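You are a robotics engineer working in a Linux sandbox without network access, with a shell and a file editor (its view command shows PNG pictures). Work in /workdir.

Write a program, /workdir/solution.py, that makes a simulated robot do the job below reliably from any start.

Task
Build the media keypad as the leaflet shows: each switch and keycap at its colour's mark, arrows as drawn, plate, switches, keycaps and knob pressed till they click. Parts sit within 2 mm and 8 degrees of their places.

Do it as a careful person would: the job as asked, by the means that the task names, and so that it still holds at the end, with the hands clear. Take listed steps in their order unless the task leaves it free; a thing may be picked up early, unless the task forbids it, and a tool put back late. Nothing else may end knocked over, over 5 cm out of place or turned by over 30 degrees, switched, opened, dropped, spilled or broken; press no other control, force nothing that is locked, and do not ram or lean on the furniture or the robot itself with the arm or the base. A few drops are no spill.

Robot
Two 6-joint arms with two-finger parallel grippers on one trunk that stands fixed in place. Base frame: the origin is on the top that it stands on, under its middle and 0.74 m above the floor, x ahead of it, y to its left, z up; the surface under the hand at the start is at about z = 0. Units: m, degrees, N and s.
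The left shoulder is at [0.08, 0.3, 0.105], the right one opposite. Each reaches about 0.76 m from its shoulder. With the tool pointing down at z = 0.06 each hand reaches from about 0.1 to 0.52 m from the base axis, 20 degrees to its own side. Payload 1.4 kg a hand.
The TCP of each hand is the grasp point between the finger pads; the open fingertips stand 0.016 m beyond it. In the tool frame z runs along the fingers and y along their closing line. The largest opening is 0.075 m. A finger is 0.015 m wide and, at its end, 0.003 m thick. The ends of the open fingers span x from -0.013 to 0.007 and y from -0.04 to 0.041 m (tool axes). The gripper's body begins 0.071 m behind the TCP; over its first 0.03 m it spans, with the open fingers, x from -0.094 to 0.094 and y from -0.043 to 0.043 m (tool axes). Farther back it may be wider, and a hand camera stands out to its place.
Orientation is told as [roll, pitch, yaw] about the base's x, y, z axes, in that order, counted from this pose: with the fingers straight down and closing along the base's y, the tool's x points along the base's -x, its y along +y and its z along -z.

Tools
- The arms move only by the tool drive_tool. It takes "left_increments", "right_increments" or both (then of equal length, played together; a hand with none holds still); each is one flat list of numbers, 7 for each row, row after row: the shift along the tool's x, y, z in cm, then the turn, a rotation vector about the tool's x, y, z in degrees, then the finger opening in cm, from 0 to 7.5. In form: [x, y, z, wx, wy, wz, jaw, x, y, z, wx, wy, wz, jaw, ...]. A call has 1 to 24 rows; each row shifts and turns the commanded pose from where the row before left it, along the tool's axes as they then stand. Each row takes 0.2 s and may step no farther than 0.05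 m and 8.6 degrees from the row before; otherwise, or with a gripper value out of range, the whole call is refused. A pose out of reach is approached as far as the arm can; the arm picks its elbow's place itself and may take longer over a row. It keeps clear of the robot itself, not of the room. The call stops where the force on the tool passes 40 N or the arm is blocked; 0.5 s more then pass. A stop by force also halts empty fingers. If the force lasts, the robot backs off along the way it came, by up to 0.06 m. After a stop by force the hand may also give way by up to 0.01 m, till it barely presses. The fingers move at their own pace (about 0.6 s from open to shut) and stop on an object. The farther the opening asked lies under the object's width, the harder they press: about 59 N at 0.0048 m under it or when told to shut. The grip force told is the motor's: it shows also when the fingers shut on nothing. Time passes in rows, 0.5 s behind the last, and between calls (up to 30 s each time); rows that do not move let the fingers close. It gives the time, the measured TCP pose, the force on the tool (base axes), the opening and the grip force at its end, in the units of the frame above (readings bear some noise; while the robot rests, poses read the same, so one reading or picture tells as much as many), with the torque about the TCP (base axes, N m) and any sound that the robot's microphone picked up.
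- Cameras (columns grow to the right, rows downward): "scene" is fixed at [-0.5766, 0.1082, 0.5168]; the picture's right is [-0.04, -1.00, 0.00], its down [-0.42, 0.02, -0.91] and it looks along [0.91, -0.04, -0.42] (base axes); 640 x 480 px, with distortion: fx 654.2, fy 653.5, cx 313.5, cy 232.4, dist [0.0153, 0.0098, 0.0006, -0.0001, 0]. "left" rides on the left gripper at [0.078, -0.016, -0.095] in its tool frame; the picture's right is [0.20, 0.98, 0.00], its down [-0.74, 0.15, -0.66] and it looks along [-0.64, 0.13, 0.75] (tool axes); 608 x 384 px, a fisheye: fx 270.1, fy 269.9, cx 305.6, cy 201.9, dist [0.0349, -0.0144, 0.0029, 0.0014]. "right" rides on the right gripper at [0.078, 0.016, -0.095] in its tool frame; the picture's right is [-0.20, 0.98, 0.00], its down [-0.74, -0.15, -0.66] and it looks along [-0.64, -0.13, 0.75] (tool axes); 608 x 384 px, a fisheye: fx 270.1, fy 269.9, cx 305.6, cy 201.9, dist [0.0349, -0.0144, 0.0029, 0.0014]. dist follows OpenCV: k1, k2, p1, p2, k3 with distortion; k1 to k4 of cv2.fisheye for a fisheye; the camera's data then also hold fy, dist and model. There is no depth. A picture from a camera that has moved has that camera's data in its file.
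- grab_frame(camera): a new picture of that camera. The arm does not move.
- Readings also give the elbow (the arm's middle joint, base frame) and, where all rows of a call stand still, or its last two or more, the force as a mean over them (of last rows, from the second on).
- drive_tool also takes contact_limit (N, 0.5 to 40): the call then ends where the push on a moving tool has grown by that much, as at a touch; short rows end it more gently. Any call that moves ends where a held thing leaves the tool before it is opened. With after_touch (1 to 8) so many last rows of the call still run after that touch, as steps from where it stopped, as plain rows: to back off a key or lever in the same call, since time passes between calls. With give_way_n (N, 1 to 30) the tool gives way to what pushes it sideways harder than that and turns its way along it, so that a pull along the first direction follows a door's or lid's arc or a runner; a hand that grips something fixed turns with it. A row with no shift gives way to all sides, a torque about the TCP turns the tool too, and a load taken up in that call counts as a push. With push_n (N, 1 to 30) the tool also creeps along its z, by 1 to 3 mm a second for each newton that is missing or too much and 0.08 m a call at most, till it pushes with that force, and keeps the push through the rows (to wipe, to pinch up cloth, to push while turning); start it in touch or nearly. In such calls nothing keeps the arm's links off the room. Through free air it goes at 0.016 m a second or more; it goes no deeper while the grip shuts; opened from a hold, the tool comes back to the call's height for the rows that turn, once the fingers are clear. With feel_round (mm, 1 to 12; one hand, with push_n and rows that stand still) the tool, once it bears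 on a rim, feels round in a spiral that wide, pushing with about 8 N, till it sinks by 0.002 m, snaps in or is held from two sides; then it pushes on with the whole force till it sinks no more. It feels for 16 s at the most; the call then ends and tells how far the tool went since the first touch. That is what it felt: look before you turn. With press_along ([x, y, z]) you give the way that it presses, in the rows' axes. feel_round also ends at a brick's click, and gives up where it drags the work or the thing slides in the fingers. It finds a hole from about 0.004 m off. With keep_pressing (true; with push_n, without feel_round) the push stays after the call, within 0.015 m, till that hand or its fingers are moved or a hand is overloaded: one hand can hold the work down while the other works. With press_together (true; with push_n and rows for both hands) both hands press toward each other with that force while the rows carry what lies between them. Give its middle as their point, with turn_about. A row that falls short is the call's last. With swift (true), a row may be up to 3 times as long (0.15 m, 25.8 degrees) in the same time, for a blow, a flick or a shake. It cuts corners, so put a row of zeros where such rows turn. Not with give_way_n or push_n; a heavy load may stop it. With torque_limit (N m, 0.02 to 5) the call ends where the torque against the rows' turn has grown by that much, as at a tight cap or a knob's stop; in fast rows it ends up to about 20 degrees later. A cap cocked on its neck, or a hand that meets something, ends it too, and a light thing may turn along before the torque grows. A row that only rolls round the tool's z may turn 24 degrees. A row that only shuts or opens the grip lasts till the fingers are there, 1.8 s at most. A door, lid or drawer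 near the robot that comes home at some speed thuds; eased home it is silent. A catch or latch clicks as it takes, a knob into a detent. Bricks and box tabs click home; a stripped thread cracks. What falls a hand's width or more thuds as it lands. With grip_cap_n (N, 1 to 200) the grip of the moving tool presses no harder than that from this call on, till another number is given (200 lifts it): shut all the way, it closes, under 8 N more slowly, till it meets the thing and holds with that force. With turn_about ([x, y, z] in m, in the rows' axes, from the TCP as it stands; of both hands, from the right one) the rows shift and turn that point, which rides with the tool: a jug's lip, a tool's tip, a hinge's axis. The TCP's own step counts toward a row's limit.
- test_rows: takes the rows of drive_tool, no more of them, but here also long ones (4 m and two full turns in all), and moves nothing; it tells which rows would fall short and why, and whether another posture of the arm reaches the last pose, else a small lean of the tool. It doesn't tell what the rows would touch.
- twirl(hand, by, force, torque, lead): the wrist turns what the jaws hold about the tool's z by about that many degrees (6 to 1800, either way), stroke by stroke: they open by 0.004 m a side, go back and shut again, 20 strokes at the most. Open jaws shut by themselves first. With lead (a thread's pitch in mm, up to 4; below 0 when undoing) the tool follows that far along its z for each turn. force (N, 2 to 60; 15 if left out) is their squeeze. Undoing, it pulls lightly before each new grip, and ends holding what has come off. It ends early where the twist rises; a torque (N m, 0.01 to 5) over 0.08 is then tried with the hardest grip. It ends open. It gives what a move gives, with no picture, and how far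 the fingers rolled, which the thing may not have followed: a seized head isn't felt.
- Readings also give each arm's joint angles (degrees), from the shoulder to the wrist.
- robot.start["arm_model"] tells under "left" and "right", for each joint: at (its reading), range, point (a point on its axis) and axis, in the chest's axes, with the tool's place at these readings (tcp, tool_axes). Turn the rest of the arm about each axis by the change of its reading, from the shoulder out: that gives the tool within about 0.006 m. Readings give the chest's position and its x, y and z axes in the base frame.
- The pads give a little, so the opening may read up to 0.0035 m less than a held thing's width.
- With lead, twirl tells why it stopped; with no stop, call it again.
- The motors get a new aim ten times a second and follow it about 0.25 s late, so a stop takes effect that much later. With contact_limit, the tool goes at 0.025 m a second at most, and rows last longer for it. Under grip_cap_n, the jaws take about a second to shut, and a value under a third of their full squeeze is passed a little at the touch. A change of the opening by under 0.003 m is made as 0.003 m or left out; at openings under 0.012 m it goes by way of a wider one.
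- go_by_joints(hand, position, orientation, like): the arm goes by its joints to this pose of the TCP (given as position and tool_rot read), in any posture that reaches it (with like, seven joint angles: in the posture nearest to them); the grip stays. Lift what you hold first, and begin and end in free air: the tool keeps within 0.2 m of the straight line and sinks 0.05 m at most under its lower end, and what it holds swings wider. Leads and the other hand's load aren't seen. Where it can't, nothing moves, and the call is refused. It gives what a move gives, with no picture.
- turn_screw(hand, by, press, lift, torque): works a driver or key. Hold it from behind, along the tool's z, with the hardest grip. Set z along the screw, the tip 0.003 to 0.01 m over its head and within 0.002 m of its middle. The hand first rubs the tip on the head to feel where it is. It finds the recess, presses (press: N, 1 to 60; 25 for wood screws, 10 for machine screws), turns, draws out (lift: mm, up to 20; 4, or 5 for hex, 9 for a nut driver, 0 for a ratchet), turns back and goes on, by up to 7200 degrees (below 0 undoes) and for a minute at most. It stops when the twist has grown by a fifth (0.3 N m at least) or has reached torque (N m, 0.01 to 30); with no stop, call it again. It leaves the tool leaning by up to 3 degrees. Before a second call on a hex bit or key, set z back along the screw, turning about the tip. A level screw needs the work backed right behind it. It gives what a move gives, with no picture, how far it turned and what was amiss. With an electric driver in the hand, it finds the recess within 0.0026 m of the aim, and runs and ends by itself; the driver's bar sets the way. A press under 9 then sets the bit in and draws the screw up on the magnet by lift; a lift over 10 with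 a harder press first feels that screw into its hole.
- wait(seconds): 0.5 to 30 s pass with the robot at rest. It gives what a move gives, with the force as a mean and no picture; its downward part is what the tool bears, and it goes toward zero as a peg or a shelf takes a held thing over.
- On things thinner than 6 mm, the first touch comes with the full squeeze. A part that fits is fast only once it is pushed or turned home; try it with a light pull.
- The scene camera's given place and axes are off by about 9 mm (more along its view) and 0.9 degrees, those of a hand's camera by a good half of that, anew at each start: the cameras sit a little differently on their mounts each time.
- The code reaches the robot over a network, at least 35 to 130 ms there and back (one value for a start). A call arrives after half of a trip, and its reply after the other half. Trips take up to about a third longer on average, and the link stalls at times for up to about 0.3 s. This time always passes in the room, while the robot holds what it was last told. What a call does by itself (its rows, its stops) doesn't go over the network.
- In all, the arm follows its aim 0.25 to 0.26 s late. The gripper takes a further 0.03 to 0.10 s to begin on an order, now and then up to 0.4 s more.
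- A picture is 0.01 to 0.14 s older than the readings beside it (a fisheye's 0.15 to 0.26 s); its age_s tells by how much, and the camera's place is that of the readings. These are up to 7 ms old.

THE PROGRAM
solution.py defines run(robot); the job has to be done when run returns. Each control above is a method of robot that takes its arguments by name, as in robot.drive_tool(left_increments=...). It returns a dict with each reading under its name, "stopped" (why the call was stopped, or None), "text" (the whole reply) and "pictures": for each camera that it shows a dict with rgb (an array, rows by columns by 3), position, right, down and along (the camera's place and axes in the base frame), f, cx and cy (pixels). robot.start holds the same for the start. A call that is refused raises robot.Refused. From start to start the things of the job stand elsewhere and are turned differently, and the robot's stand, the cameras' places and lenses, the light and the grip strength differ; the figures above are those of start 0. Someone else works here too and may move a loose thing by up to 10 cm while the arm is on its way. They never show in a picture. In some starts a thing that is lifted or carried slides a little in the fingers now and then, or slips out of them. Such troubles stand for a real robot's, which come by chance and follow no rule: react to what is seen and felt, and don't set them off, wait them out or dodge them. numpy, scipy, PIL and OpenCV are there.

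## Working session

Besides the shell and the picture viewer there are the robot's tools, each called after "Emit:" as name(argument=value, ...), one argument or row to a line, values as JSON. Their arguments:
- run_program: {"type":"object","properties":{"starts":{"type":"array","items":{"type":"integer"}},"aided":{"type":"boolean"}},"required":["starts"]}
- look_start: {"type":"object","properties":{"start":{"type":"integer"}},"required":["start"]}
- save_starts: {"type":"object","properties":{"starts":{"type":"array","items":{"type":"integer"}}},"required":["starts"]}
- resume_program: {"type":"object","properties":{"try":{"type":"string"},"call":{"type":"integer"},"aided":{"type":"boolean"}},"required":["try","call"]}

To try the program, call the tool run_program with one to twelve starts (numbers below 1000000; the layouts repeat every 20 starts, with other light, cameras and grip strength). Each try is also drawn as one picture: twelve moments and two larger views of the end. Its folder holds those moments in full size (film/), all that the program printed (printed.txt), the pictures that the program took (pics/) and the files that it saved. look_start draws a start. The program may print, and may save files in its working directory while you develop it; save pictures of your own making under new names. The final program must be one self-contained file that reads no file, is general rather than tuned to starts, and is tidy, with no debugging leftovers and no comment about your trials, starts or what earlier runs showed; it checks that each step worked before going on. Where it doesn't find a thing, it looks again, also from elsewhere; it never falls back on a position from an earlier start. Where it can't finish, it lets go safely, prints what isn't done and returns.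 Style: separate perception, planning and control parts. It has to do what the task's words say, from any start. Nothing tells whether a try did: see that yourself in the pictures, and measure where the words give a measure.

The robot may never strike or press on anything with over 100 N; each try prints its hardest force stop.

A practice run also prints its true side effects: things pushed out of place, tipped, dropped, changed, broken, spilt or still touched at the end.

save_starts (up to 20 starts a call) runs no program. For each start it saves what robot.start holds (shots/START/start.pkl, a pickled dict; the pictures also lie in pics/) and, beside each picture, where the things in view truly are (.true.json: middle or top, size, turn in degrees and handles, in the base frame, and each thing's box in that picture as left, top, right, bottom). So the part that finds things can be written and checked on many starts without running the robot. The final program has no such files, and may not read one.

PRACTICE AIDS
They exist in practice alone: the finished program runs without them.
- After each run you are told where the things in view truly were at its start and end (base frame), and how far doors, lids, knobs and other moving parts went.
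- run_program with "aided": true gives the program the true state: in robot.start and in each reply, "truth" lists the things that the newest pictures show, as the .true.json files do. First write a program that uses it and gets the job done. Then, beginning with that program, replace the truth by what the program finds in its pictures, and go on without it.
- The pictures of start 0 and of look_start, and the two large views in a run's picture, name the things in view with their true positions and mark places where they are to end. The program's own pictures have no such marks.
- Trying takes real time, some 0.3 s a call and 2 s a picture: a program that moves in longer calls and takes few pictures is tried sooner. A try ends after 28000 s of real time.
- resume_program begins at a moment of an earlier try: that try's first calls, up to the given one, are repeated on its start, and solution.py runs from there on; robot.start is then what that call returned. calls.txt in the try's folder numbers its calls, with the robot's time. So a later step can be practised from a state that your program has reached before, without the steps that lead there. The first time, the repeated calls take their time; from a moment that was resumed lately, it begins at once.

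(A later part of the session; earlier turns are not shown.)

Emit:
run_program(
  starts=[222,223,224,225,226,227,228,229,230,231,232,234],
)

```text
start 222: the program ran to its end; ended at 941 s after 791 calls; force stops 0; side effects: none; picture: runs/043_start222/film.png
truly, at the start (base frame, m): keypad case middle [0.318, 0.135, 0.012], turned -65.0 degrees; circuit board middle [0.336, 0.31, 0.012], turned 143.0 degrees; switch plate middle [0.504, 0.28, 0.016], turned -135.0 degrees; red key switch middle [0.22, -0.182, 0.009], turned -47.0 degrees; yellow key switch middle [0.19, 0.129, 0.009], turned 38.0 degrees; green key switch middle [0.104, -0.149, 0.009], turned -38.0 degrees; blue key switch middle [0.137, 0.055, 0.009], turned 112.0 degrees; purple key switch middle [0.306, 0.026, 0.009], turned 98.0 degrees; yellow keycap middle [0.168, 0.022, 0.006], turned -165.0 degrees; green keycap middle [0.127, 0.258, 0.006], turned 11.0 degrees; blue keycap middle [0.015, -0.137, 0.006], turned -109.0 degrees; purple keycap middle [0.067, -0.031, 0.006], turned -131.0 degrees; volume knob middle [0.268, -0.078, 0.008], turned -50.0 degrees; board rest middle [0.428, 0.339, 0.007], turned -105.0 degrees; plate rest middle [0.504, 0.28, 0.007], turned -135.0 degrees; computer mouse middle [0.272, -0.421, 0.019], turned -120.0 degrees
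truly, at the end (base frame, m): keypad case middle [0.318, 0.135, 0.012], turned -65.0 degrees; circuit board middle [0.317, 0.135, 0.025], turned -65.0 degrees; switch plate middle [0.318, 0.135, 0.019], turned -65.0 degrees; red key switch middle [0.291, 0.193, 0.023], turned -154.0 degrees; yellow key switch middle [0.301, 0.172, 0.023], turned -65.0 degrees; green key switch middle [0.31, 0.151, 0.023], turned -66.0 degrees; blue key switch middle [0.32, 0.13, 0.023], turned 25.0 degrees; purple key switch middle [0.33, 0.11, 0.023], turned 115.0 degrees; red keycap middle [0.291, 0.193, 0.034], turned -65.0 degrees; yellow keycap middle [0.301, 0.172, 0.034], turned -64.0 degrees; green keycap middle [0.31, 0.151, 0.034], turned -65.0 degrees; blue keycap middle [0.32, 0.13, 0.034], turned -65.0 degrees; purple keycap middle [0.33, 0.11, 0.034], turned -155.0 degrees; volume knob middle [0.342, 0.083, 0.031], turned 49.0 degrees; computer mouse middle [0.272, -0.421, 0.019], turned -120.0 degrees; board rest middle [0.428, 0.339, 0.007], turned -105.0 degrees
The keypad is built.

start 223: the program ran to its end; ended at 921 s after 750 calls; force stops 0; side effects: none; picture: runs/043_start223/film.png
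truly, at the start (base frame, m): keypad case middle [0.298, 0.229, 0.012], turned -25.0 degrees; circuit board middle [0.537, 0.144, 0.01], turned 40.0 degrees; switch plate middle [0.507, 0.231, 0.016], turned -129.0 degrees; red key switch middle [0.173, -0.039, 0.014], turned -135.0 degrees; yellow key switch middle [0.38, 0.054, 0.009], turned 91.0 degrees; green key switch middle [0.205, -0.105, 0.009], turned 176.0 degrees; blue key switch middle [0.256, -0.023, 0.009], turned 44.0 degrees; purple key switch middle [0.197, -0.015, 0.014], turned -135.0 degrees; yellow keycap middle [0.108, -0.045, 0.006], turned -146.0 degrees; green keycap middle [0.287, 0.008, 0.006], turned 21.0 degrees; blue keycap middle [0.032, -0.097, 0.006], turned 142.0 degrees; purple keycap middle [0.215, 0.136, 0.006], turned -179.0 degrees; volume knob middle [0.429, 0.039, 0.008], turned 17.0 degrees; board rest middle [0.452, 0.339, 0.007], turned -135.0 degrees; computer mouse middle [0.307, -0.386, 0.019], turned -120.0 degrees; plate rest middle [0.507, 0.231, 0.007], turned -129.0 degrees
truly, at the end (base frame, m): keypad case middle [0.298, 0.229, 0.012], turned -25.0 degrees; circuit board middle [0.298, 0.229, 0.025], turned -25.0 degrees; switch plate middle [0.298, 0.229, 0.019], turned -25.0 degrees; red key switch middle [0.24, 0.256, 0.023], turned -115.0 degrees; green key switch middle [0.282, 0.236, 0.023], turned -25.0 degrees; blue key switch middle [0.303, 0.227, 0.023], turned 65.0 degrees; purple key switch middle [0.323, 0.217, 0.023], turned -115.0 degrees; red keycap middle [0.24, 0.256, 0.034], turned -115.0 degrees; yellow keycap middle [0.261, 0.246, 0.034], turned -23.0 degrees; green keycap middle [0.282, 0.236, 0.034], turned -24.0 degrees; blue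 keycap middle [0.303, 0.227, 0.034], turned -25.0 degrees; purple keycap middle [0.323, 0.217, 0.034], turned 155.0 degrees; volume knob middle [0.35, 0.204, 0.031], turned 122.0 degrees; computer mouse middle [0.307, -0.386, 0.019], turned -120.0 degrees; board rest middle [0.452, 0.339, 0.007], turned -135.0 degrees; switch holder middle [0.197, -0.014, 0.004], turned -135.0 degrees
The keypad is built.

start 224: the program ran to its end; ended at 877 s after 768 calls; force stops 0; side effects: none; picture: runs/043_start224/film.png
truly, at the start (base frame, m): keypad case middle [0.385, 0.205, 0.012], turned 134.0 degrees; circuit board middle [0.335, 0.335, 0.01], turned -175.0 degrees; switch plate middle [0.358, 0.474, 0.016], turned -76.0 degrees; red key switch middle [0.358, 0.08, 0.009], turned -97.0 degrees; yellow key switch middle [0.188, 0.248, 0.009], turned -153.0 degrees; green key switch middle [0.393, 0.008, 0.009], turned -172.0 degrees; blue key switch middle [0.296, 0.041, 0.014], turned -89.0 degrees; purple key switch middle [0.297, 0.007, 0.014], turned -89.0 degrees; red keycap middle [0.161, 0.194, 0.006], turned 107.0 degrees; yellow keycap middle [0.175, -0.03, 0.006], turned -123.0 degrees; green keycap middle [0.097, 0.145, 0.006], turned 100.0 degrees; blue keycap middle [0.121, 0.05, 0.006], turned -105.0 degrees; purple keycap middle [0.275, 0.15, 0.006], turned 51.0 degrees; volume knob middle [0.428, 0.07, 0.008], turned 34.0 degrees; plate rest middle [0.358, 0.474, 0.007], turned -76.0 degrees; leaflet middle [0.626, 0.204, 0.133], turned -88.0 degrees
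truly, at the end (base frame, m): keypad case middle [0.385, 0.205, 0.012], turned 134.0 degrees; circuit board middle [0.384, 0.205, 0.025], turned 134.0 degrees; switch plate middle [0.385, 0.205, 0.019], turned 134.0 degrees; red key switch middle [0.43, 0.159, 0.023], turned -136.0 degrees; yellow key switch middle [0.414, 0.176, 0.023], turned 134.0 degrees; green key switch middle [0.398, 0.192, 0.023], turned -137.0 degrees; blue key switch middle [0.382, 0.208, 0.023], turned -45.0 degrees; purple key switch middle [0.365, 0.225, 0.023], turned -46.0 degrees; red keycap middle [0.43, 0.159, 0.034], turned -45.0 degrees; yellow keycap middle [0.414, 0.176, 0.034], turned 135.0 degrees; green keycap middle [0.398, 0.192, 0.034], turned 135.0 degrees; blue keycap middle [0.382, 0.208, 0.034], turned 134.0 degrees; purple keycap middle [0.365, 0.225, 0.034], turned 135.0 degrees; volume knob middle [0.344, 0.246, 0.031], turned 125.0 degrees; board rest middle [0.23, 0.459, 0.007], turned -90.0 degrees; plate rest middle [0.358, 0.474, 0.007], turned -76.0 degrees
The keypad is built.

start 225: the program ran to its end; ended at 1458 s after 1127 calls; force stops 0; side effects: none; picture: runs/043_start225/film.png
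truly, at the start (base frame, m): keypad case middle [0.352, -0.171, 0.012], turned -170.0 degrees; circuit board middle [0.144, -0.01, 0.01], turned 97.0 degrees; switch plate middle [0.378, 0.053, 0.016], turned -102.0 degrees; red key switch middle [0.356, -0.352, 0.009], turned 93.0 degrees; yellow key switch middle [0.208, -0.151, 0.009], turned -159.0 degrees; blue key switch middle [0.3, -0.337, 0.014], turned -90.0 degrees; purple key switch middle [0.148, -0.201, 0.009], turned 84.0 degrees; red keycap middle [0.134, -0.153, 0.006], turned -154.0 degrees; yellow keycap middle [0.158, -0.437, 0.006], turned -117.0 degrees; green keycap middle [0.23, -0.107, 0.006], turned 158.0 degrees; blue keycap middle [0.348, -0.396, 0.006], turned -64.0 degrees; purple keycap middle [0.224, -0.354, 0.006], turned 112.0 degrees; volume knob middle [0.442, -0.306, 0.008], turned 175.0 degrees; switch holder middle [0.3, -0.371, 0.004], turned -90.0 degrees; headphones middle [0.63, 0.284, 0.037], turned -102.0 degrees; plate rest middle [0.378, 0.053, 0.007], turned -102.0 degrees
truly, at the end (base frame, m): keypad case middle [0.352, -0.171, 0.012], turned -170.0 degrees; circuit board middle [0.352, -0.171, 0.025], turned -171.0 degrees; switch plate middle [0.352, -0.171, 0.019], turned -171.0 degrees; red key switch middle [0.415, -0.16, 0.023], turned -81.0 degrees; yellow key switch middle [0.392, -0.164, 0.023], turned 99.0 degrees; green key switch middle [0.37, -0.168, 0.023], turned -81.0 degrees; purple key switch middle [0.324, -0.175, 0.023], turned -172.0 degrees; red keycap middle [0.415, -0.16, 0.034], turned 8.0 degrees; yellow keycap middle [0.392, -0.164, 0.034], turned -172.0 degrees; green keycap middle [0.37, -0.168, 0.034], turned -171.0 degrees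; blue keycap middle [0.347, -0.172, 0.034], turned -172.0 degrees; purple keycap middle [0.324, -0.175, 0.034], turned 99.0 degrees; volume knob middle [0.295, -0.181, 0.031], turned -152.0 degrees; switch holder middle [0.3, -0.371, 0.004], turned -90.0 degrees; board rest middle [0.23, 0.059, 0.007], turned -90.0 degrees; plate rest middle [0.378, 0.053, 0.007], turned -102.0 degrees
Trying again: the switch plate slipped out of the fingers.
Trying again: the fingers did not close on the green key switch as they should.
Trying again: the fingers did not close on the purple key switch as they should.
Trying again: the fingers did not close on the purple key switch as they should.
Trying again: the volume knob has turned in the fingers.
Trying again: the volume knob has turned in the fingers.
The keypad is built.

start 226: the program ran to its end; ended at 715 s after 631 calls; force stops 0; side effects: none; picture: runs/043_start226/film.png
truly, at the start (base frame, m): keypad case middle [0.389, 0.093, 0.012], turned 117.0 degrees; circuit board middle [0.221, 0.238, 0.01], turned 118.0 degrees; switch plate middle [0.514, 0.241, 0.016], turned -99.0 degrees; red key switch middle [0.209, 0.064, 0.009], turned 0.0 degrees; yellow key switch middle [0.295, 0.076, 0.009], turned -154.0 degrees; green key switch middle [0.151, -0.137, 0.009], turned -128.0 degrees; blue key switch middle [0.219, -0.006, 0.014], turned -134.0 degrees; purple key switch middle [0.195, -0.03, 0.014], turned -134.0 degrees; red keycap middle [0.107, 0.1, 0.006], turned -49.0 degrees; yellow keycap middle [0.264, -0.068, 0.006], turned 133.0 degrees; green keycap middle [0.103, 0.166, 0.006], turned 173.0 degrees; blue keycap middle [0.082, -0.093, 0.006], turned -165.0 degrees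; purple keycap middle [0.173, 0.134, 0.006], turned 129.0 degrees; volume knob middle [0.339, -0.038, 0.008], turned -18.0 degrees; board rest middle [0.416, 0.303, 0.007], turned -135.0 degrees; plate rest middle [0.514, 0.241, 0.007], turned -99.0 degrees
truly, at the end (base frame, m): keypad case middle [0.389, 0.093, 0.012], turned 117.0 degrees; circuit board middle [0.389, 0.093, 0.025], turned 117.0 degrees; switch plate middle [0.389, 0.093, 0.019], turned 117.0 degrees; red key switch middle [0.419, 0.036, 0.023], turned -152.0 degrees; yellow key switch middle [0.408, 0.057, 0.023], turned -62.0 degrees; green key switch middle [0.397, 0.077, 0.023], turned -62.0 degrees; blue key switch middle [0.387, 0.098, 0.023], turned 118.0 degrees; purple key switch middle [0.376, 0.118, 0.023], turned -154.0 degrees; red keycap middle [0.419, 0.036, 0.034], turned -152.0 degrees; yellow keycap middle [0.408, 0.057, 0.034], turned 118.0 degrees; green keycap middle [0.397, 0.077, 0.034], turned 117.0 degrees; blue keycap middle [0.387, 0.098, 0.034], turned 118.0 degrees; purple keycap middle [0.376, 0.118, 0.034], turned -152.0 degrees; volume knob middle [0.362, 0.145, 0.031], turned -119.0 degrees; computer mouse middle [0.272, -0.421, 0.019], turned -120.0 degrees; board rest middle [0.416, 0.303, 0.007], turned -135.0 degrees
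Trying again: the purple key switch has turned in the fingers.
Trying again: the purple key switch has turned in the fingers.
The keypad is built.

start 227: the program ran to its end; ended at 1210 s after 1033 calls; force stops 0; side effects: none; picture: runs/043_start227/film.png
truly, at the start (base frame, m): keypad case middle [0.413, -0.042, 0.012], turned 115.0 degrees; circuit board middle [0.167, 0.445, 0.01], turned -43.0 degrees; switch plate middle [0.371, 0.341, 0.016], turned -69.0 degrees; red key switch middle [0.381, 0.08, 0.009], turned 136.0 degrees; yellow key switch middle [0.378, 0.146, 0.009], turned -20.0 degrees; green key switch middle [0.228, 0.052, 0.009], turned 36.0 degrees; blue key switch middle [0.163, 0.118, 0.009], turned -136.0 degrees; purple key switch middle [0.26, 0.087, 0.009], turned -84.0 degrees; red keycap middle [0.182, 0.052, 0.006], turned -46.0 degrees; yellow keycap middle [0.19, -0.025, 0.006], turned -96.0 degrees; green keycap middle [0.277, 0.302, 0.006], turned -49.0 degrees; blue keycap middle [0.232, -0.025, 0.006], turned -80.0 degrees; purple keycap middle [0.091, 0.105, 0.006], turned -76.0 degrees; volume knob middle [0.296, 0.164, 0.008], turned -44.0 degrees; plate rest middle [0.371, 0.341, 0.007], turned -69.0 degrees; leaflet middle [0.6, 0.315, 0.133], turned -84.0 degrees
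truly, at the end (base frame, m): keypad case middle [0.414, -0.042, 0.012], turned 115.0 degrees; circuit board middle [0.413, -0.043, 0.025], turned 115.0 degrees; switch plate middle [0.414, -0.042, 0.019], turned 115.0 degrees; red key switch middle [0.441, -0.1, 0.023], turned -155.0 degrees; yellow key switch middle [0.431, -0.08, 0.023], turned -64.0 degrees; green key switch middle [0.421, -0.059, 0.023], turned -155.0 degrees; blue key switch middle [0.411, -0.038, 0.023], turned 115.0 degrees; purple key switch middle [0.402, -0.017, 0.023], turned -155.0 degrees; red keycap middle [0.441, -0.1, 0.034], turned 114.0 degrees; yellow keycap middle [0.431, -0.08, 0.034], turned 113.0 degrees; green keycap middle [0.421, -0.059, 0.034], turned 114.0 degrees; blue keycap middle [0.411, -0.038, 0.034], turned 114.0 degrees; purple keycap middle [0.402, -0.017, 0.034], turned 24.0 degrees; volume knob middle [0.389, 0.01, 0.031], turned 57.0 degrees; plate rest middle [0.371, 0.341, 0.007], turned -69.0 degrees; board rest middle [0.226, 0.533, 0.007], turned -76.0 degrees
Trying again: the red key switch has turned in the fingers.
Trying again: the red key switch has turned in the fingers.
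Trying again: the red key switch has turned in the fingers.
Trying again: the blue key switch has turned in the fingers.
The keypad is built.

start 228: the program ran to its end; ended at 795 s after 661 calls; force stops 0; side effects: none; picture: runs/043_start228/film.png
truly, at the start (base frame, m): keypad case middle [0.338, -0.114, 0.012], turned 15.0 degrees; circuit board middle [0.171, 0.061, 0.016], turned 6.0 degrees; switch plate middle [0.366, 0.095, 0.016], turned -83.0 degrees; red key switch middle [0.379, -0.416, 0.014], turned -101.0 degrees; yellow key switch middle [0.302, -0.303, 0.009], turned -97.0 degrees; green key switch middle [0.44, -0.447, 0.009], turned 127.0 degrees; blue key switch middle [0.391, -0.349, 0.014], turned -101.0 degrees; purple key switch middle [0.385, -0.383, 0.014], turned -101.0 degrees; red keycap middle [0.151, -0.228, 0.006], turned 71.0 degrees; yellow keycap middle [0.239, -0.286, 0.006], turned 25.0 degrees; green keycap middle [0.238, -0.193, 0.006], turned 132.0 degrees; blue keycap middle [0.363, -0.537, 0.006], turned 83.0 degrees; purple keycap middle [0.246, -0.416, 0.006], turned -28.0 degrees; volume knob middle [0.398, -0.199, 0.008], turned 101.0 degrees; switch holder middle [0.385, -0.383, 0.004], turned -101.0 degrees; headphones middle [0.63, 0.284, 0.037], turned -102.0 degrees
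truly, at the end (base frame, m): keypad case middle [0.338, -0.114, 0.012], turned 15.0 degrees; circuit board middle [0.337, -0.115, 0.025], turned 15.0 degrees; switch plate middle [0.338, -0.114, 0.019], turned 15.0 degrees; red key switch middle [0.276, -0.13, 0.023], turned -166.0 degrees; yellow key switch middle [0.298, -0.124, 0.023], turned -165.0 degrees; green key switch middle [0.32, -0.119, 0.023], turned 103.0 degrees; blue key switch middle [0.343, -0.113, 0.023], turned 14.0 degrees; purple key switch middle [0.365, -0.107, 0.023], turned -166.0 degrees; red keycap middle [0.276, -0.13, 0.034], turned 14.0 degrees; yellow keycap middle [0.298, -0.124, 0.034], turned 14.0 degrees; green keycap middle [0.32, -0.119, 0.034], turned 14.0 degrees; blue keycap middle [0.343, -0.113, 0.034], turned 15.0 degrees; purple keycap middle [0.365, -0.107, 0.034], turned 14.0 degrees; volume knob middle [0.393, -0.1, 0.031], turned -179.0 degrees; board rest middle [0.258, 0.142, 0.007], turned -77.0 degrees; switch holder middle [0.383, -0.382, 0.004], turned -100.0 degrees
The keypad is built.

start 229: the program ran to its end; ended at 831 s after 689 calls; force stops 0; side effects: none; picture: runs/043_start229/film.png
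truly, at the start (base frame, m): keypad case middle [0.331, 0.039, 0.012], turned 122.0 degrees; circuit board middle [0.269, 0.422, 0.012], turned -121.0 degrees; switch plate middle [0.478, 0.179, 0.016], turned -128.0 degrees; red key switch middle [0.2, 0.074, 0.009], turned -167.0 degrees; yellow key switch middle [0.071, 0.095, 0.009], turned -46.0 degrees; green key switch middle [0.309, -0.106, 0.009], turned 137.0 degrees; blue key switch middle [0.232, 0.125, 0.009], turned 95.0 degrees; purple key switch middle [0.162, -0.05, 0.014], turned -135.0 degrees; red keycap middle [0.173, 0.21, 0.006], turned -36.0 degrees; yellow keycap middle [0.056, -0.088, 0.006], turned -166.0 degrees; blue keycap middle [-0.022, -0.118, 0.006], turned -140.0 degrees; purple keycap middle [0.01, 0.101, 0.006], turned -139.0 degrees; volume knob middle [0.237, -0.105, 0.008], turned 75.0 degrees; plate rest middle [0.478, 0.179, 0.007], turned -128.0 degrees; board rest middle [0.256, 0.331, 0.007], turned -129.0 degrees; computer mouse middle [0.272, -0.421, 0.019], turned -120.0 degrees
truly, at the end (base frame, m): keypad case middle [0.331, 0.039, 0.012], turned 122.0 degrees; circuit board middle [0.33, 0.038, 0.025], turned 122.0 degrees; switch plate middle [0.331, 0.039, 0.019], turned 122.0 degrees; red key switch middle [0.365, -0.016, 0.023], turned -58.0 degrees; yellow key switch middle [0.353, 0.004, 0.023], turned 121.0 degrees; green key switch middle [0.341, 0.023, 0.023], turned -58.0 degrees; blue key switch middle [0.328, 0.043, 0.023], turned 123.0 degrees; purple key switch middle [0.316, 0.062, 0.023], turned -56.0 degrees; red keycap middle [0.365, -0.016, 0.034], turned 122.0 degrees; yellow keycap middle [0.353, 0.004, 0.034], turned 121.0 degrees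; green keycap middle [0.341, 0.023, 0.034], turned 122.0 degrees; blue keycap middle [0.328, 0.043, 0.034], turned 122.0 degrees; purple keycap middle [0.316, 0.062, 0.034], turned 122.0 degrees; volume knob middle [0.3, 0.087, 0.031], turned -180.0 degrees; board rest middle [0.256, 0.331, 0.007], turned -129.0 degrees; computer mouse middle [0.272, -0.421, 0.019], turned -120.0 degrees
Trying again: the green keycap does not lie as it did.
The keypad is built.

start 230: the program ran to its end; ended at 1165 s after 911 calls; force stops 0; side effects: none; picture: runs/043_start230/film.png
truly, at the start (base frame, m): keypad case middle [0.276, 0.043, 0.012], turned 15.0 degrees; circuit board middle [0.182, 0.32, 0.01], turned -97.0 degrees; switch plate middle [0.344, 0.234, 0.016], turned -92.0 degrees; red key switch middle [0.171, -0.257, 0.009], turned 42.0 degrees; yellow key switch middle [0.348, -0.131, 0.009], turned 49.0 degrees; green key switch middle [0.404, -0.272, 0.009], turned -177.0 degrees; blue key switch middle [0.3, -0.137, 0.014], turned -90.0 degrees; purple key switch middle [0.353, -0.199, 0.009], turned 27.0 degrees; red keycap middle [0.093, -0.001, 0.006], turned -49.0 degrees; yellow keycap middle [0.213, -0.13, 0.006], turned -68.0 degrees; green keycap middle [0.23, -0.053, 0.006], turned 108.0 degrees; blue keycap middle [0.245, -0.283, 0.006], turned 128.0 degrees; purple keycap middle [0.358, -0.093, 0.006], turned -159.0 degrees; volume knob middle [0.332, -0.048, 0.008], turned 159.0 degrees; plate rest middle [0.344, 0.234, 0.007], turned -92.0 degrees; board rest middle [0.254, 0.262, 0.007], turned -71.0 degrees
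truly, at the end (base frame, m): keypad case middle [0.276, 0.043, 0.012], turned 15.0 degrees; circuit board middle [0.276, 0.044, 0.025], turned 15.0 degrees; switch plate middle [0.276, 0.043, 0.019], turned 15.0 degrees; red key switch middle [0.214, 0.027, 0.023], turned -77.0 degrees; yellow key switch middle [0.237, 0.033, 0.023], turned 15.0 degrees; green key switch middle [0.259, 0.039, 0.023], turned -76.0 degrees; blue key switch middle [0.281, 0.044, 0.023], turned -76.0 degrees; purple key switch middle [0.303, 0.05, 0.023], turned 104.0 degrees; red keycap middle [0.214, 0.027, 0.034], turned -165.0 degrees; yellow keycap middle [0.237, 0.033, 0.034], turned 14.0 degrees; green keycap middle [0.259, 0.039, 0.034], turned 14.0 degrees; blue keycap middle [0.281, 0.044, 0.034], turned 15.0 degrees; purple keycap middle [0.303, 0.05, 0.034], turned 105.0 degrees; volume knob middle [0.332, 0.059, 0.031], turned -29.0 degrees; board rest middle [0.254, 0.262, 0.007], turned -71.0 degrees; plate rest middle [0.344, 0.234, 0.007], turned -92.0 degrees
Trying again: the circuit board does not lie as it did.
Trying again: the red key switch slipped out of the fingers.
Trying again: the left arm was stopped on its way.
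The keypad is built.

start 231: the program ran to its end; ended at 1018 s after 864 calls; force stops 0; side effects: none; picture: runs/043_start231/film.png
truly, at the start (base frame, m): keypad case middle [0.386, 0.095, 0.012], turned -29.0 degrees; circuit board middle [0.281, 0.299, 0.01], turned -20.0 degrees; switch plate middle [0.581, 0.253, 0.016], turned -156.0 degrees; red key switch middle [0.223, -0.037, 0.009], turned 144.0 degrees; yellow key switch middle [0.262, 0.178, 0.009], turned -21.0 degrees; green key switch middle [0.192, -0.135, 0.009], turned 23.0 degrees; blue key switch middle [0.205, -0.002, 0.014], turned -137.0 degrees; purple key switch middle [0.181, -0.025, 0.014], turned -137.0 degrees; red keycap middle [0.17, 0.101, 0.006], turned 134.0 degrees; yellow keycap middle [0.12, 0.109, 0.006], turned -149.0 degrees; green keycap middle [0.17, 0.253, 0.006], turned -34.0 degrees; blue keycap middle [0.229, -0.104, 0.006], turned -83.0 degrees; purple keycap middle [0.059, 0.149, 0.006], turned -113.0 degrees; volume knob middle [0.441, -0.02, 0.008], turned 131.0 degrees; board rest middle [0.452, 0.339, 0.007], turned -135.0 degrees; computer mouse middle [0.307, -0.386, 0.019], turned -120.0 degrees
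truly, at the end (base frame, m): keypad case middle [0.386, 0.095, 0.012], turned -29.0 degrees; circuit board middle [0.386, 0.095, 0.025], turned -29.0 degrees; switch plate middle [0.386, 0.095, 0.019], turned -29.0 degrees; red key switch middle [0.331, 0.126, 0.023], turned 61.0 degrees; yellow key switch middle [0.351, 0.115, 0.023], turned -119.0 degrees; green key switch middle [0.371, 0.103, 0.023], turned -28.0 degrees; blue key switch middle [0.391, 0.092, 0.023], turned -118.0 degrees; purple key switch middle [0.411, 0.081, 0.023], turned -118.0 degrees; red keycap middle [0.331, 0.126, 0.034], turned -29.0 degrees; yellow keycap middle [0.351, 0.115, 0.034], turned -28.0 degrees; green keycap middle [0.371, 0.103, 0.034], turned -28.0 degrees; blue keycap middle [0.391, 0.092, 0.034], turned -28.0 degrees; purple keycap middle [0.411, 0.081, 0.034], turned -120.0 degrees; volume knob middle [0.437, 0.067, 0.031], turned 117.0 degrees; computer mouse middle [0.307, -0.386, 0.019], turned -120.0 degrees; board rest middle [0.452, 0.339, 0.007], turned -135.0 degrees
Trying again: the fingers did not close on the blue key switch as they should.
Trying again: the fingers did not close on the blue key switch as they should.
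Trying again: the fingers did not close on the blue key switch as they should.
Trying again: the fingers did not close on the blue key switch as they should.
Trying again: the fingers did not close on the blue key switch as they should.
Trying again: the fingers did not close on the purple key switch as they should.
The keypad is built.

start 232: the program ran to its end; ended at 790 s after 673 calls; force stops 0; side effects: none; picture: runs/043_start232/film.png
truly, at the start (base frame, m): keypad case middle [0.365, 0.137, 0.012], turned -128.0 degrees; circuit board middle [0.293, 0.293, 0.01], turned -74.0 degrees; switch plate middle [0.537, 0.278, 0.016], turned -152.0 degrees; red key switch middle [0.234, -0.108, 0.009], turned 81.0 degrees; yellow key switch middle [0.239, 0.087, 0.009], turned 153.0 degrees; green key switch middle [0.184, -0.081, 0.009], turned 56.0 degrees; blue key switch middle [0.288, -0.004, 0.009], turned 18.0 degrees; purple key switch middle [0.224, -0.047, 0.009], turned 129.0 degrees; red keycap middle [0.16, 0.079, 0.006], turned 70.0 degrees; yellow keycap middle [0.082, 0.111, 0.006], turned -166.0 degrees; green keycap middle [0.196, 0.115, 0.006], turned 10.0 degrees; blue keycap middle [0.081, 0.007, 0.006], turned -138.0 degrees; volume knob middle [0.351, 0.033, 0.008], turned -113.0 degrees; board rest middle [0.452, 0.339, 0.007], turned -135.0 degrees; computer mouse middle [0.307, -0.386, 0.019], turned -120.0 degrees; plate rest middle [0.537, 0.278, 0.007], turned -152.0 degrees
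truly, at the end (base frame, m): keypad case middle [0.365, 0.137, 0.012], turned -128.0 degrees; circuit board middle [0.365, 0.138, 0.025], turned -128.0 degrees; switch plate middle [0.365, 0.137, 0.019], turned -128.0 degrees; purple key switch middle [0.348, 0.115, 0.023], turned 142.0 degrees; red keycap middle [0.404, 0.188, 0.034], turned 142.0 degrees; yellow keycap middle [0.39, 0.17, 0.034], turned -128.0 degrees; green keycap middle [0.376, 0.152, 0.034], turned -127.0 degrees; blue keycap middle [0.362, 0.133, 0.034], turned -128.0 degrees; purple keycap middle [0.348, 0.115, 0.034], turned 53.0 degrees; volume knob middle [0.329, 0.092, 0.031], turned -127.0 degrees; computer mouse middle [0.307, -0.386, 0.019], turned -120.0 degrees; board rest middle [0.452, 0.339, 0.007], turned -135.0 degrees; switch holder middle [0.197, -0.015, 0.004], turned -135.0 degrees; plate rest middle [0.538, 0.278, 0.007], turned -152.0 degrees; leaflet middle [0.507, -0.011, 0.133], turned -132.0 degrees
Trying again: the yellow keycap does not lie as it did.
Trying again: the right arm was stopped on its way.
Trying again: the volume knob has turned in the fingers.
The keypad is built.

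start 234: the program ran to its end; ended at 904 s after 772 calls; force stops 0; side effects: none; picture: runs/043_start234/film.png
truly, at the start (base frame, m): keypad case middle [0.254, 0.052, 0.012], turned -174.0 degrees; circuit board middle [0.251, 0.199, 0.02], turned 88.0 degrees; switch plate middle [0.308, 0.268, 0.016], turned -79.0 degrees; red key switch middle [0.356, -0.239, 0.014], turned -98.0 degrees; yellow key switch middle [0.371, -0.138, 0.014], turned -98.0 degrees; green key switch middle [0.179, -0.302, 0.009], turned 79.0 degrees; blue key switch middle [0.182, -0.032, 0.009], turned 18.0 degrees; purple key switch middle [0.361, -0.205, 0.014], turned -98.0 degrees; red keycap middle [0.249, -0.129, 0.006], turned -17.0 degrees; yellow keycap middle [0.163, -0.184, 0.006], turned -105.0 degrees; green keycap middle [0.305, -0.157, 0.006], turned 15.0 degrees; blue keycap middle [0.365, -0.357, 0.006], turned 163.0 degrees; purple keycap middle [0.244, -0.196, 0.006], turned -128.0 degrees; volume knob middle [0.247, -0.028, 0.008], turned 63.0 degrees; plate rest middle [0.308, 0.268, 0.007], turned -79.0 degrees; switch holder middle [0.361, -0.205, 0.004], turned -98.0 degrees
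truly, at the end (base frame, m): keypad case middle [0.254, 0.052, 0.012], turned -174.0 degrees; circuit board middle [0.254, 0.052, 0.025], turned -174.0 degrees; switch plate middle [0.254, 0.052, 0.019], turned -174.0 degrees; red key switch middle [0.318, 0.059, 0.023], turned 97.0 degrees; yellow key switch middle [0.295, 0.056, 0.023], turned -84.0 degrees; green key switch middle [0.272, 0.054, 0.023], turned 6.0 degrees; blue key switch middle [0.249, 0.051, 0.023], turned 96.0 degrees; purple key switch middle [0.226, 0.049, 0.023], turned -84.0 degrees; red keycap middle [0.318, 0.059, 0.034], turned 7.0 degrees; yellow keycap middle [0.295, 0.056, 0.034], turned -173.0 degrees; green keycap middle [0.272, 0.054, 0.034], turned -174.0 degrees; blue keycap middle [0.249, 0.051, 0.034], turned -174.0 degrees; purple keycap middle [0.226, 0.049, 0.034], turned 96.0 degrees; volume knob middle [0.196, 0.045, 0.031], turned -92.0 degrees; board rest middle [0.219, 0.251, 0.007], turned -80.0 degrees; plate rest middle [0.308, 0.268, 0.007], turned -79.0 degrees
The keypad is built.
```

```bash
cd /workdir; cat dev/judge.py; cat dev/lastpics.py; ls runs/043_start222
```

```text
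"""judges 'truly, at the end' lines pasted into a file: one line per start, 'N: text'"""
import re,sys,numpy as np
KX=dict(red=-64,yellow=-41,green=-18,blue=5,purple=28)
for line in open(sys.argv[1]):
    if not line.strip(): continue
    name,text=line.split(':',1)
    things={m[0].strip():(np.array(eval(m[1]))*1000,float(m[2])) for m in re.findall(r'([a-z ]+) middle (\[.*?\]), turned (-?[\d.]+)',text)}
    c,yaw=things['keypad case']; a=np.radians(yaw); ex=np.array([np.cos(a),np.sin(a)])
    want={'circuit board':(0,25,360),'switch plate':(0,19,360),'volume knob':(58,31,0)}
    for k,x in KX.items():
        want[k+' key switch']=(x,23,90); want[k+' keycap']=(x,34,90 if k in('red','purple') else 360)
    worst=[0,0,0]; unseen=[]
    for k,(x,z,sym) in want.items():
        if k not in things: unseen.append(k); continue
        p,t=things[k]
        e=[np.linalg.norm(p[:2]-c[:2]-x*ex),abs(p[2]-z),abs((t-yaw+sym/2)%sym-sym/2) if sym else 0]
        worst=np.maximum(worst,e)
    print(name,'worst xy %.1f mm, z %.0f mm, turn %.0f deg'%tuple(worst),'not listed:',unseen)
"""contact sheet of the last hand picture of each try of a batch"""
import sys,glob,cv2,numpy as np
tiles=[]
for d in sorted(glob.glob(f'/workdir/runs/{sys.argv[1]}_start*')):
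    fs=sorted(glob.glob(d+'/pics/*.png'),key=lambda f:int(f.split('/')[-1].split('_')[0]))
    im=cv2.imread(fs[-1])[40:360,90:530].copy()
    cv2.putText(im,d.split('start')[-1],(5,20),0,0.7,(0,255,255),2); tiles.append(im)
while len(tiles)%3: tiles.append(tiles[0]*0)
cv2.imwrite('/workdir/v/last.png',np.vstack([np.hstack(tiles[i:i+3]) for i in range(0,len(tiles),3)]))
calls.txt
film
film.png
pics
printed.txt
solution.py
```

```bash
cd /workdir; cat > /tmp/e43.txt <<'E'
222: keypad case middle [0.318, 0.135, 0.012], turned -65.0 degrees; circuit board middle [0.317, 0.135, 0.025], turned -65.0 degrees; switch plate middle [0.318, 0.135, 0.019], turned -65.0 degrees; red key switch middle [0.291, 0.193, 0.023], turned -154.0 degrees; yellow key switch middle [0.301, 0.172, 0.023], turned -65.0 degrees; green key switch middle [0.31, 0.151, 0.023], turned -66.0 degrees; blue key switch middle [0.32, 0.13, 0.023], turned 25.0 degrees; purple key switch middle [0.33, 0.11, 0.023], turned 115.0 degrees; red keycap middle [0.291, 0.193, 0.034], turned -65.0 degrees; yellow keycap middle [0.301, 0.172, 0.034], turned -64.0 degrees; green keycap middle [0.31, 0.151, 0.034], turned -65.0 degrees; blue keycap middle [0.32, 0.13, 0.034], turned -65.0 degrees; purple keycap middle [0.33, 0.11, 0.034], turned -155.0 degrees; volume knob middle [0.342, 0.083, 0.031], turned 49.0 degrees
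223: keypad case middle [0.298, 0.229, 0.012], turned -25.0 degrees; circuit board middle [0.298, 0.229, 0.025], turned -25.0 degrees; switch plate middle [0.298, 0.229, 0.019], turned -25.0 degrees; red key switch middle [0.24, 0.256, 0.023], turned -115.0 degrees; green key switch middle [0.282, 0.236, 0.023], turned -25.0 degrees; blue key switch middle [0.303, 0.227, 0.023], turned 65.0 degrees; purple key switch middle [0.323, 0.217, 0.023], turned -115.0 degrees; red keycap middle [0.24, 0.256, 0.034], turned -115.0 degrees; yellow keycap middle [0.261, 0.246, 0.034], turned -23.0 degrees; green keycap middle [0.282, 0.236, 0.034], turned -24.0 degrees; blue keycap middle [0.303, 0.227, 0.034], turned -25.0 degrees; purple keycap middle [0.323, 0.217, 0.034], turned 155.0 degrees; volume knob middle [0.35, 0.204, 0.031], turned 122.0 degrees
224: keypad case middle [0.385, 0.205, 0.012], turned 134.0 degrees; circuit board middle [0.384, 0.205, 0.025], turned 134.0 degrees; switch plate middle [0.385, 0.205, 0.019], turned 134.0 degrees; red key switch middle [0.43, 0.159, 0.023], turned -136.0 degrees; yellow key switch middle [0.414, 0.176, 0.023], turned 134.0 degrees; green key switch middle [0.398, 0.192, 0.023], turned -137.0 degrees; blue key switch middle [0.382, 0.208, 0.023], turned -45.0 degrees; purple key switch middle [0.365, 0.225, 0.023], turned -46.0 degrees; red keycap middle [0.43, 0.159, 0.034], turned -45.0 degrees; yellow keycap middle [0.414, 0.176, 0.034], turned 135.0 degrees; green keycap middle [0.398, 0.192, 0.034], turned 135.0 degrees; blue keycap middle [0.382, 0.208, 0.034], turned 134.0 degrees; purple keycap middle [0.365, 0.225, 0.034], turned 135.0 degrees; volume knob middle [0.344, 0.246, 0.031], turned 125.0 degrees
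225: keypad case middle [0.352, -0.171, 0.012], turned -170.0 degrees; circuit board middle [0.352, -0.171, 0.025], turned -171.0 degrees; switch plate middle [0.352, -0.171, 0.019], turned -171.0 degrees; red key switch middle [0.415, -0.16, 0.023], turned -81.0 degrees; yellow key switch middle [0.392, -0.164, 0.023], turned 99.0 degrees; green key switch middle [0.37, -0.168, 0.023], turned -81.0 degrees; purple key switch middle [0.324, -0.175, 0.023], turned -172.0 degrees; red keycap middle [0.415, -0.16, 0.034], turned 8.0 degrees; yellow keycap middle [0.392, -0.164, 0.034], turned -172.0 degrees; green keycap middle [0.37, -0.168, 0.034], turned -171.0 degrees; blue keycap middle [0.347, -0.172, 0.034], turned -172.0 degrees; purple keycap middle [0.324, -0.175, 0.034], turned 99.0 degrees; volume knob middle [0.295, -0.181, 0.031], turned -152.0 degrees
226: keypad case middle [0.389, 0.093, 0.012], turned 117.0 degrees; circuit board middle [0.389, 0.093, 0.025], turned 117.0 degrees; switch plate middle [0.389, 0.093, 0.019], turned 117.0 degrees; red key switch middle [0.419, 0.036, 0.023], turned -152.0 degrees; yellow key switch middle [0.408, 0.057, 0.023], turned -62.0 degrees; green key switch middle [0.397, 0.077, 0.023], turned -62.0 degrees; blue key switch middle [0.387, 0.098, 0.023], turned 118.0 degrees; purple key switch middle [0.376, 0.118, 0.023], turned -154.0 degrees; red keycap middle [0.419, 0.036, 0.034], turned -152.0 degrees; yellow keycap middle [0.408, 0.057, 0.034], turned 118.0 degrees; green keycap middle [0.397, 0.077, 0.034], turned 117.0 degrees; blue keycap middle [0.387, 0.098, 0.034], turned 118.0 degrees; purple keycap middle [0.376, 0.118, 0.034], turned -152.0 degrees; volume knob middle [0.362, 0.145, 0.031], turned -119.0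 degrees
227: keypad case middle [0.414, -0.042, 0.012], turned 115.0 degrees; circuit board middle [0.413, -0.043, 0.025], turned 115.0 degrees; switch plate middle [0.414, -0.042, 0.019], turned 115.0 degrees; red key switch middle [0.441, -0.1, 0.023], turned -155.0 degrees; yellow key switch middle [0.431, -0.08, 0.023], turned -64.0 degrees; green key switch middle [0.421, -0.059, 0.023], turned -155.0 degrees; blue key switch middle [0.411, -0.038, 0.023], turned 115.0 degrees; purple key switch middle [0.402, -0.017, 0.023], turned -155.0 degrees; red keycap middle [0.441, -0.1, 0.034], turned 114.0 degrees; yellow keycap middle [0.431, -0.08, 0.034], turned 113.0 degrees; green keycap middle [0.421, -0.059, 0.034], turned 114.0 degrees; blue keycap middle [0.411, -0.038, 0.034], turned 114.0 degrees; purple keycap middle [0.402, -0.017, 0.034], turned 24.0 degrees; volume knob middle [0.389, 0.01, 0.031], turned 57.0 degrees
228: keypad case middle [0.338, -0.114, 0.012], turned 15.0 degrees; circuit board middle [0.337, -0.115, 0.025], turned 15.0 degrees; switch plate middle [0.338, -0.114, 0.019], turned 15.0 degrees; red key switch middle [0.276, -0.13, 0.023], turned -166.0 degrees; yellow key switch middle [0.298, -0.124, 0.023], turned -165.0 degrees; green key switch middle [0.32, -0.119, 0.023], turned 103.0 degrees; blue key switch middle [0.343, -0.113, 0.023], turned 14.0 degrees; purple key switch middle [0.365, -0.107, 0.023], turned -166.0 degrees; red keycap middle [0.276, -0.13, 0.034], turned 14.0 degrees; yellow keycap middle [0.298, -0.124, 0.034], turned 14.0 degrees; green keycap middle [0.32, -0.119, 0.034], turned 14.0 degrees; blue keycap middle [0.343, -0.113, 0.034], turned 15.0 degrees; purple keycap middle [0.365, -0.107, 0.034], turned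 14.0 degrees; volume knob middle [0.393, -0.1, 0.031], turned -179.0 degrees
229: keypad case middle [0.331, 0.039, 0.012], turned 122.0 degrees; circuit board middle [0.33, 0.038, 0.025], turned 122.0 degrees; switch plate middle [0.331, 0.039, 0.019], turned 122.0 degrees; red key switch middle [0.365, -0.016, 0.023], turned -58.0 degrees; yellow key switch middle [0.353, 0.004, 0.023], turned 121.0 degrees; green key switch middle [0.341, 0.023, 0.023], turned -58.0 degrees; blue key switch middle [0.328, 0.043, 0.023], turned 123.0 degrees; purple key switch middle [0.316, 0.062, 0.023], turned -56.0 degrees; red keycap middle [0.365, -0.016, 0.034], turned 122.0 degrees; yellow keycap middle [0.353, 0.004, 0.034], turned 121.0 degrees; green keycap middle [0.341, 0.023, 0.034], turned 122.0 degrees; blue keycap middle [0.328, 0.043, 0.034], turned 122.0 degrees; purple keycap middle [0.316, 0.062, 0.034], turned 122.0 degrees; volume knob middle [0.3, 0.087, 0.031], turned -180.0 degrees
230: keypad case middle [0.276, 0.043, 0.012], turned 15.0 degrees; circuit board middle [0.276, 0.044, 0.025], turned 15.0 degrees; switch plate middle [0.276, 0.043, 0.019], turned 15.0 degrees; red key switch middle [0.214, 0.027, 0.023], turned -77.0 degrees; yellow key switch middle [0.237, 0.033, 0.023], turned 15.0 degrees; green key switch middle [0.259, 0.039, 0.023], turned -76.0 degrees; blue key switch middle [0.281, 0.044, 0.023], turned -76.0 degrees; purple key switch middle [0.303, 0.05, 0.023], turned 104.0 degrees; red keycap middle [0.214, 0.027, 0.034], turned -165.0 degrees; yellow keycap middle [0.237, 0.033, 0.034], turned 14.0 degrees; green keycap middle [0.259, 0.039, 0.034], turned 14.0 degrees; blue keycap middle [0.281, 0.044, 0.034], turned 15.0 degrees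; purple keycap middle [0.303, 0.05, 0.034], turned 105.0 degrees; volume knob middle [0.332, 0.059, 0.031], turned -29.0 degrees
231: keypad case middle [0.386, 0.095, 0.012], turned -29.0 degrees; circuit board middle [0.386, 0.095, 0.025], turned -29.0 degrees; switch plate middle [0.386, 0.095, 0.019], turned -29.0 degrees; red key switch middle [0.331, 0.126, 0.023], turned 61.0 degrees; yellow key switch middle [0.351, 0.115, 0.023], turned -119.0 degrees; green key switch middle [0.371, 0.103, 0.023], turned -28.0 degrees; blue key switch middle [0.391, 0.092, 0.023], turned -118.0 degrees; purple key switch middle [0.411, 0.081, 0.023], turned -118.0 degrees; red keycap middle [0.331, 0.126, 0.034], turned -29.0 degrees; yellow keycap middle [0.351, 0.115, 0.034], turned -28.0 degrees; green keycap middle [0.371, 0.103, 0.034], turned -28.0 degrees; blue keycap middle [0.391, 0.092, 0.034], turned -28.0 degrees; purple keycap middle [0.411, 0.081, 0.034], turned -120.0 degrees; volume knob middle [0.437, 0.067, 0.031], turned 117.0 degrees
232: keypad case middle [0.365, 0.137, 0.012], turned -128.0 degrees; circuit board middle [0.365, 0.138, 0.025], turned -128.0 degrees; switch plate middle [0.365, 0.137, 0.019], turned -128.0 degrees; purple key switch middle [0.348, 0.115, 0.023], turned 142.0 degrees; red keycap middle [0.404, 0.188, 0.034], turned 142.0 degrees; yellow keycap middle [0.39, 0.17, 0.034], turned -128.0 degrees; green keycap middle [0.376, 0.152, 0.034], turned -127.0 degrees; blue keycap middle [0.362, 0.133, 0.034], turned -128.0 degrees; purple keycap middle [0.348, 0.115, 0.034], turned 53.0 degrees; volume knob middle [0.329, 0.092, 0.031], turned -127.0 degrees
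234: keypad case middle [0.254, 0.052, 0.012], turned -174.0 degrees; circuit board middle [0.254, 0.052, 0.025], turned -174.0 degrees; switch plate middle [0.254, 0.052, 0.019], turned -174.0 degrees; red key switch middle [0.318, 0.059, 0.023], turned 97.0 degrees; yellow key switch middle [0.295, 0.056, 0.023], turned -84.0 degrees; green key switch middle [0.272, 0.054, 0.023], turned 6.0 degrees; blue key switch middle [0.249, 0.051, 0.023], turned 96.0 degrees; purple key switch middle [0.226, 0.049, 0.023], turned -84.0 degrees; red keycap middle [0.318, 0.059, 0.034], turned 7.0 degrees; yellow keycap middle [0.295, 0.056, 0.034], turned -173.0 degrees; green keycap middle [0.272, 0.054, 0.034], turned -174.0 degrees; blue keycap middle [0.249, 0.051, 0.034], turned -174.0 degrees; purple keycap middle [0.226, 0.049, 0.034], turned 96.0 degrees; volume knob middle [0.196, 0.045, 0.031], turned -92.0 degrees
E
python dev/judge.py /tmp/e43.txt; python dev/lastpics.py 043; cmp solution.py runs/043_start222/solution.py && echo same
for s in 230 232; do echo == $s; grep -n -i -E "stop|block|short|thud" runs/043_start$s/calls.txt | cut -c1-260 | head; head -3 runs/043_start$s/calls.txt | cut -c1-200; done
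```

```text
222 worst xy 1.0 mm, z 0 mm, turn 1 deg not listed: []
223 worst xy 0.7 mm, z 0 mm, turn 2 deg not listed: ['yellow key switch']
224 worst xy 1.0 mm, z 0 mm, turn 1 deg not listed: []
225 worst xy 1.0 mm, z 0 mm, turn 2 deg not listed: ['blue key switch']
226 worst xy 0.9 mm, z 0 mm, turn 1 deg not listed: []
227 worst xy 1.4 mm, z 0 mm, turn 2 deg not listed: []
228 worst xy 1.4 mm, z 0 mm, turn 2 deg not listed: []
229 worst xy 1.4 mm, z 0 mm, turn 2 deg not listed: []
230 worst xy 1.0 mm, z 0 mm, turn 2 deg not listed: []
231 worst xy 1.0 mm, z 0 mm, turn 1 deg not listed: []
232 worst xy 1.0 mm, z 0 mm, turn 1 deg not listed: ['red key switch', 'yellow key switch', 'green key switch', 'blue key switch']
234 worst xy 1.0 mm, z 0 mm, turn 1 deg not listed: []
same
== 230
1 1.4 s go_by_joints
2 2.3 s go_by_joints
3 4.7 s drive_tool
== 232
1 1.9 s go_by_joints
2 2.8 s go_by_joints
3 5.1 s drive_tool
```

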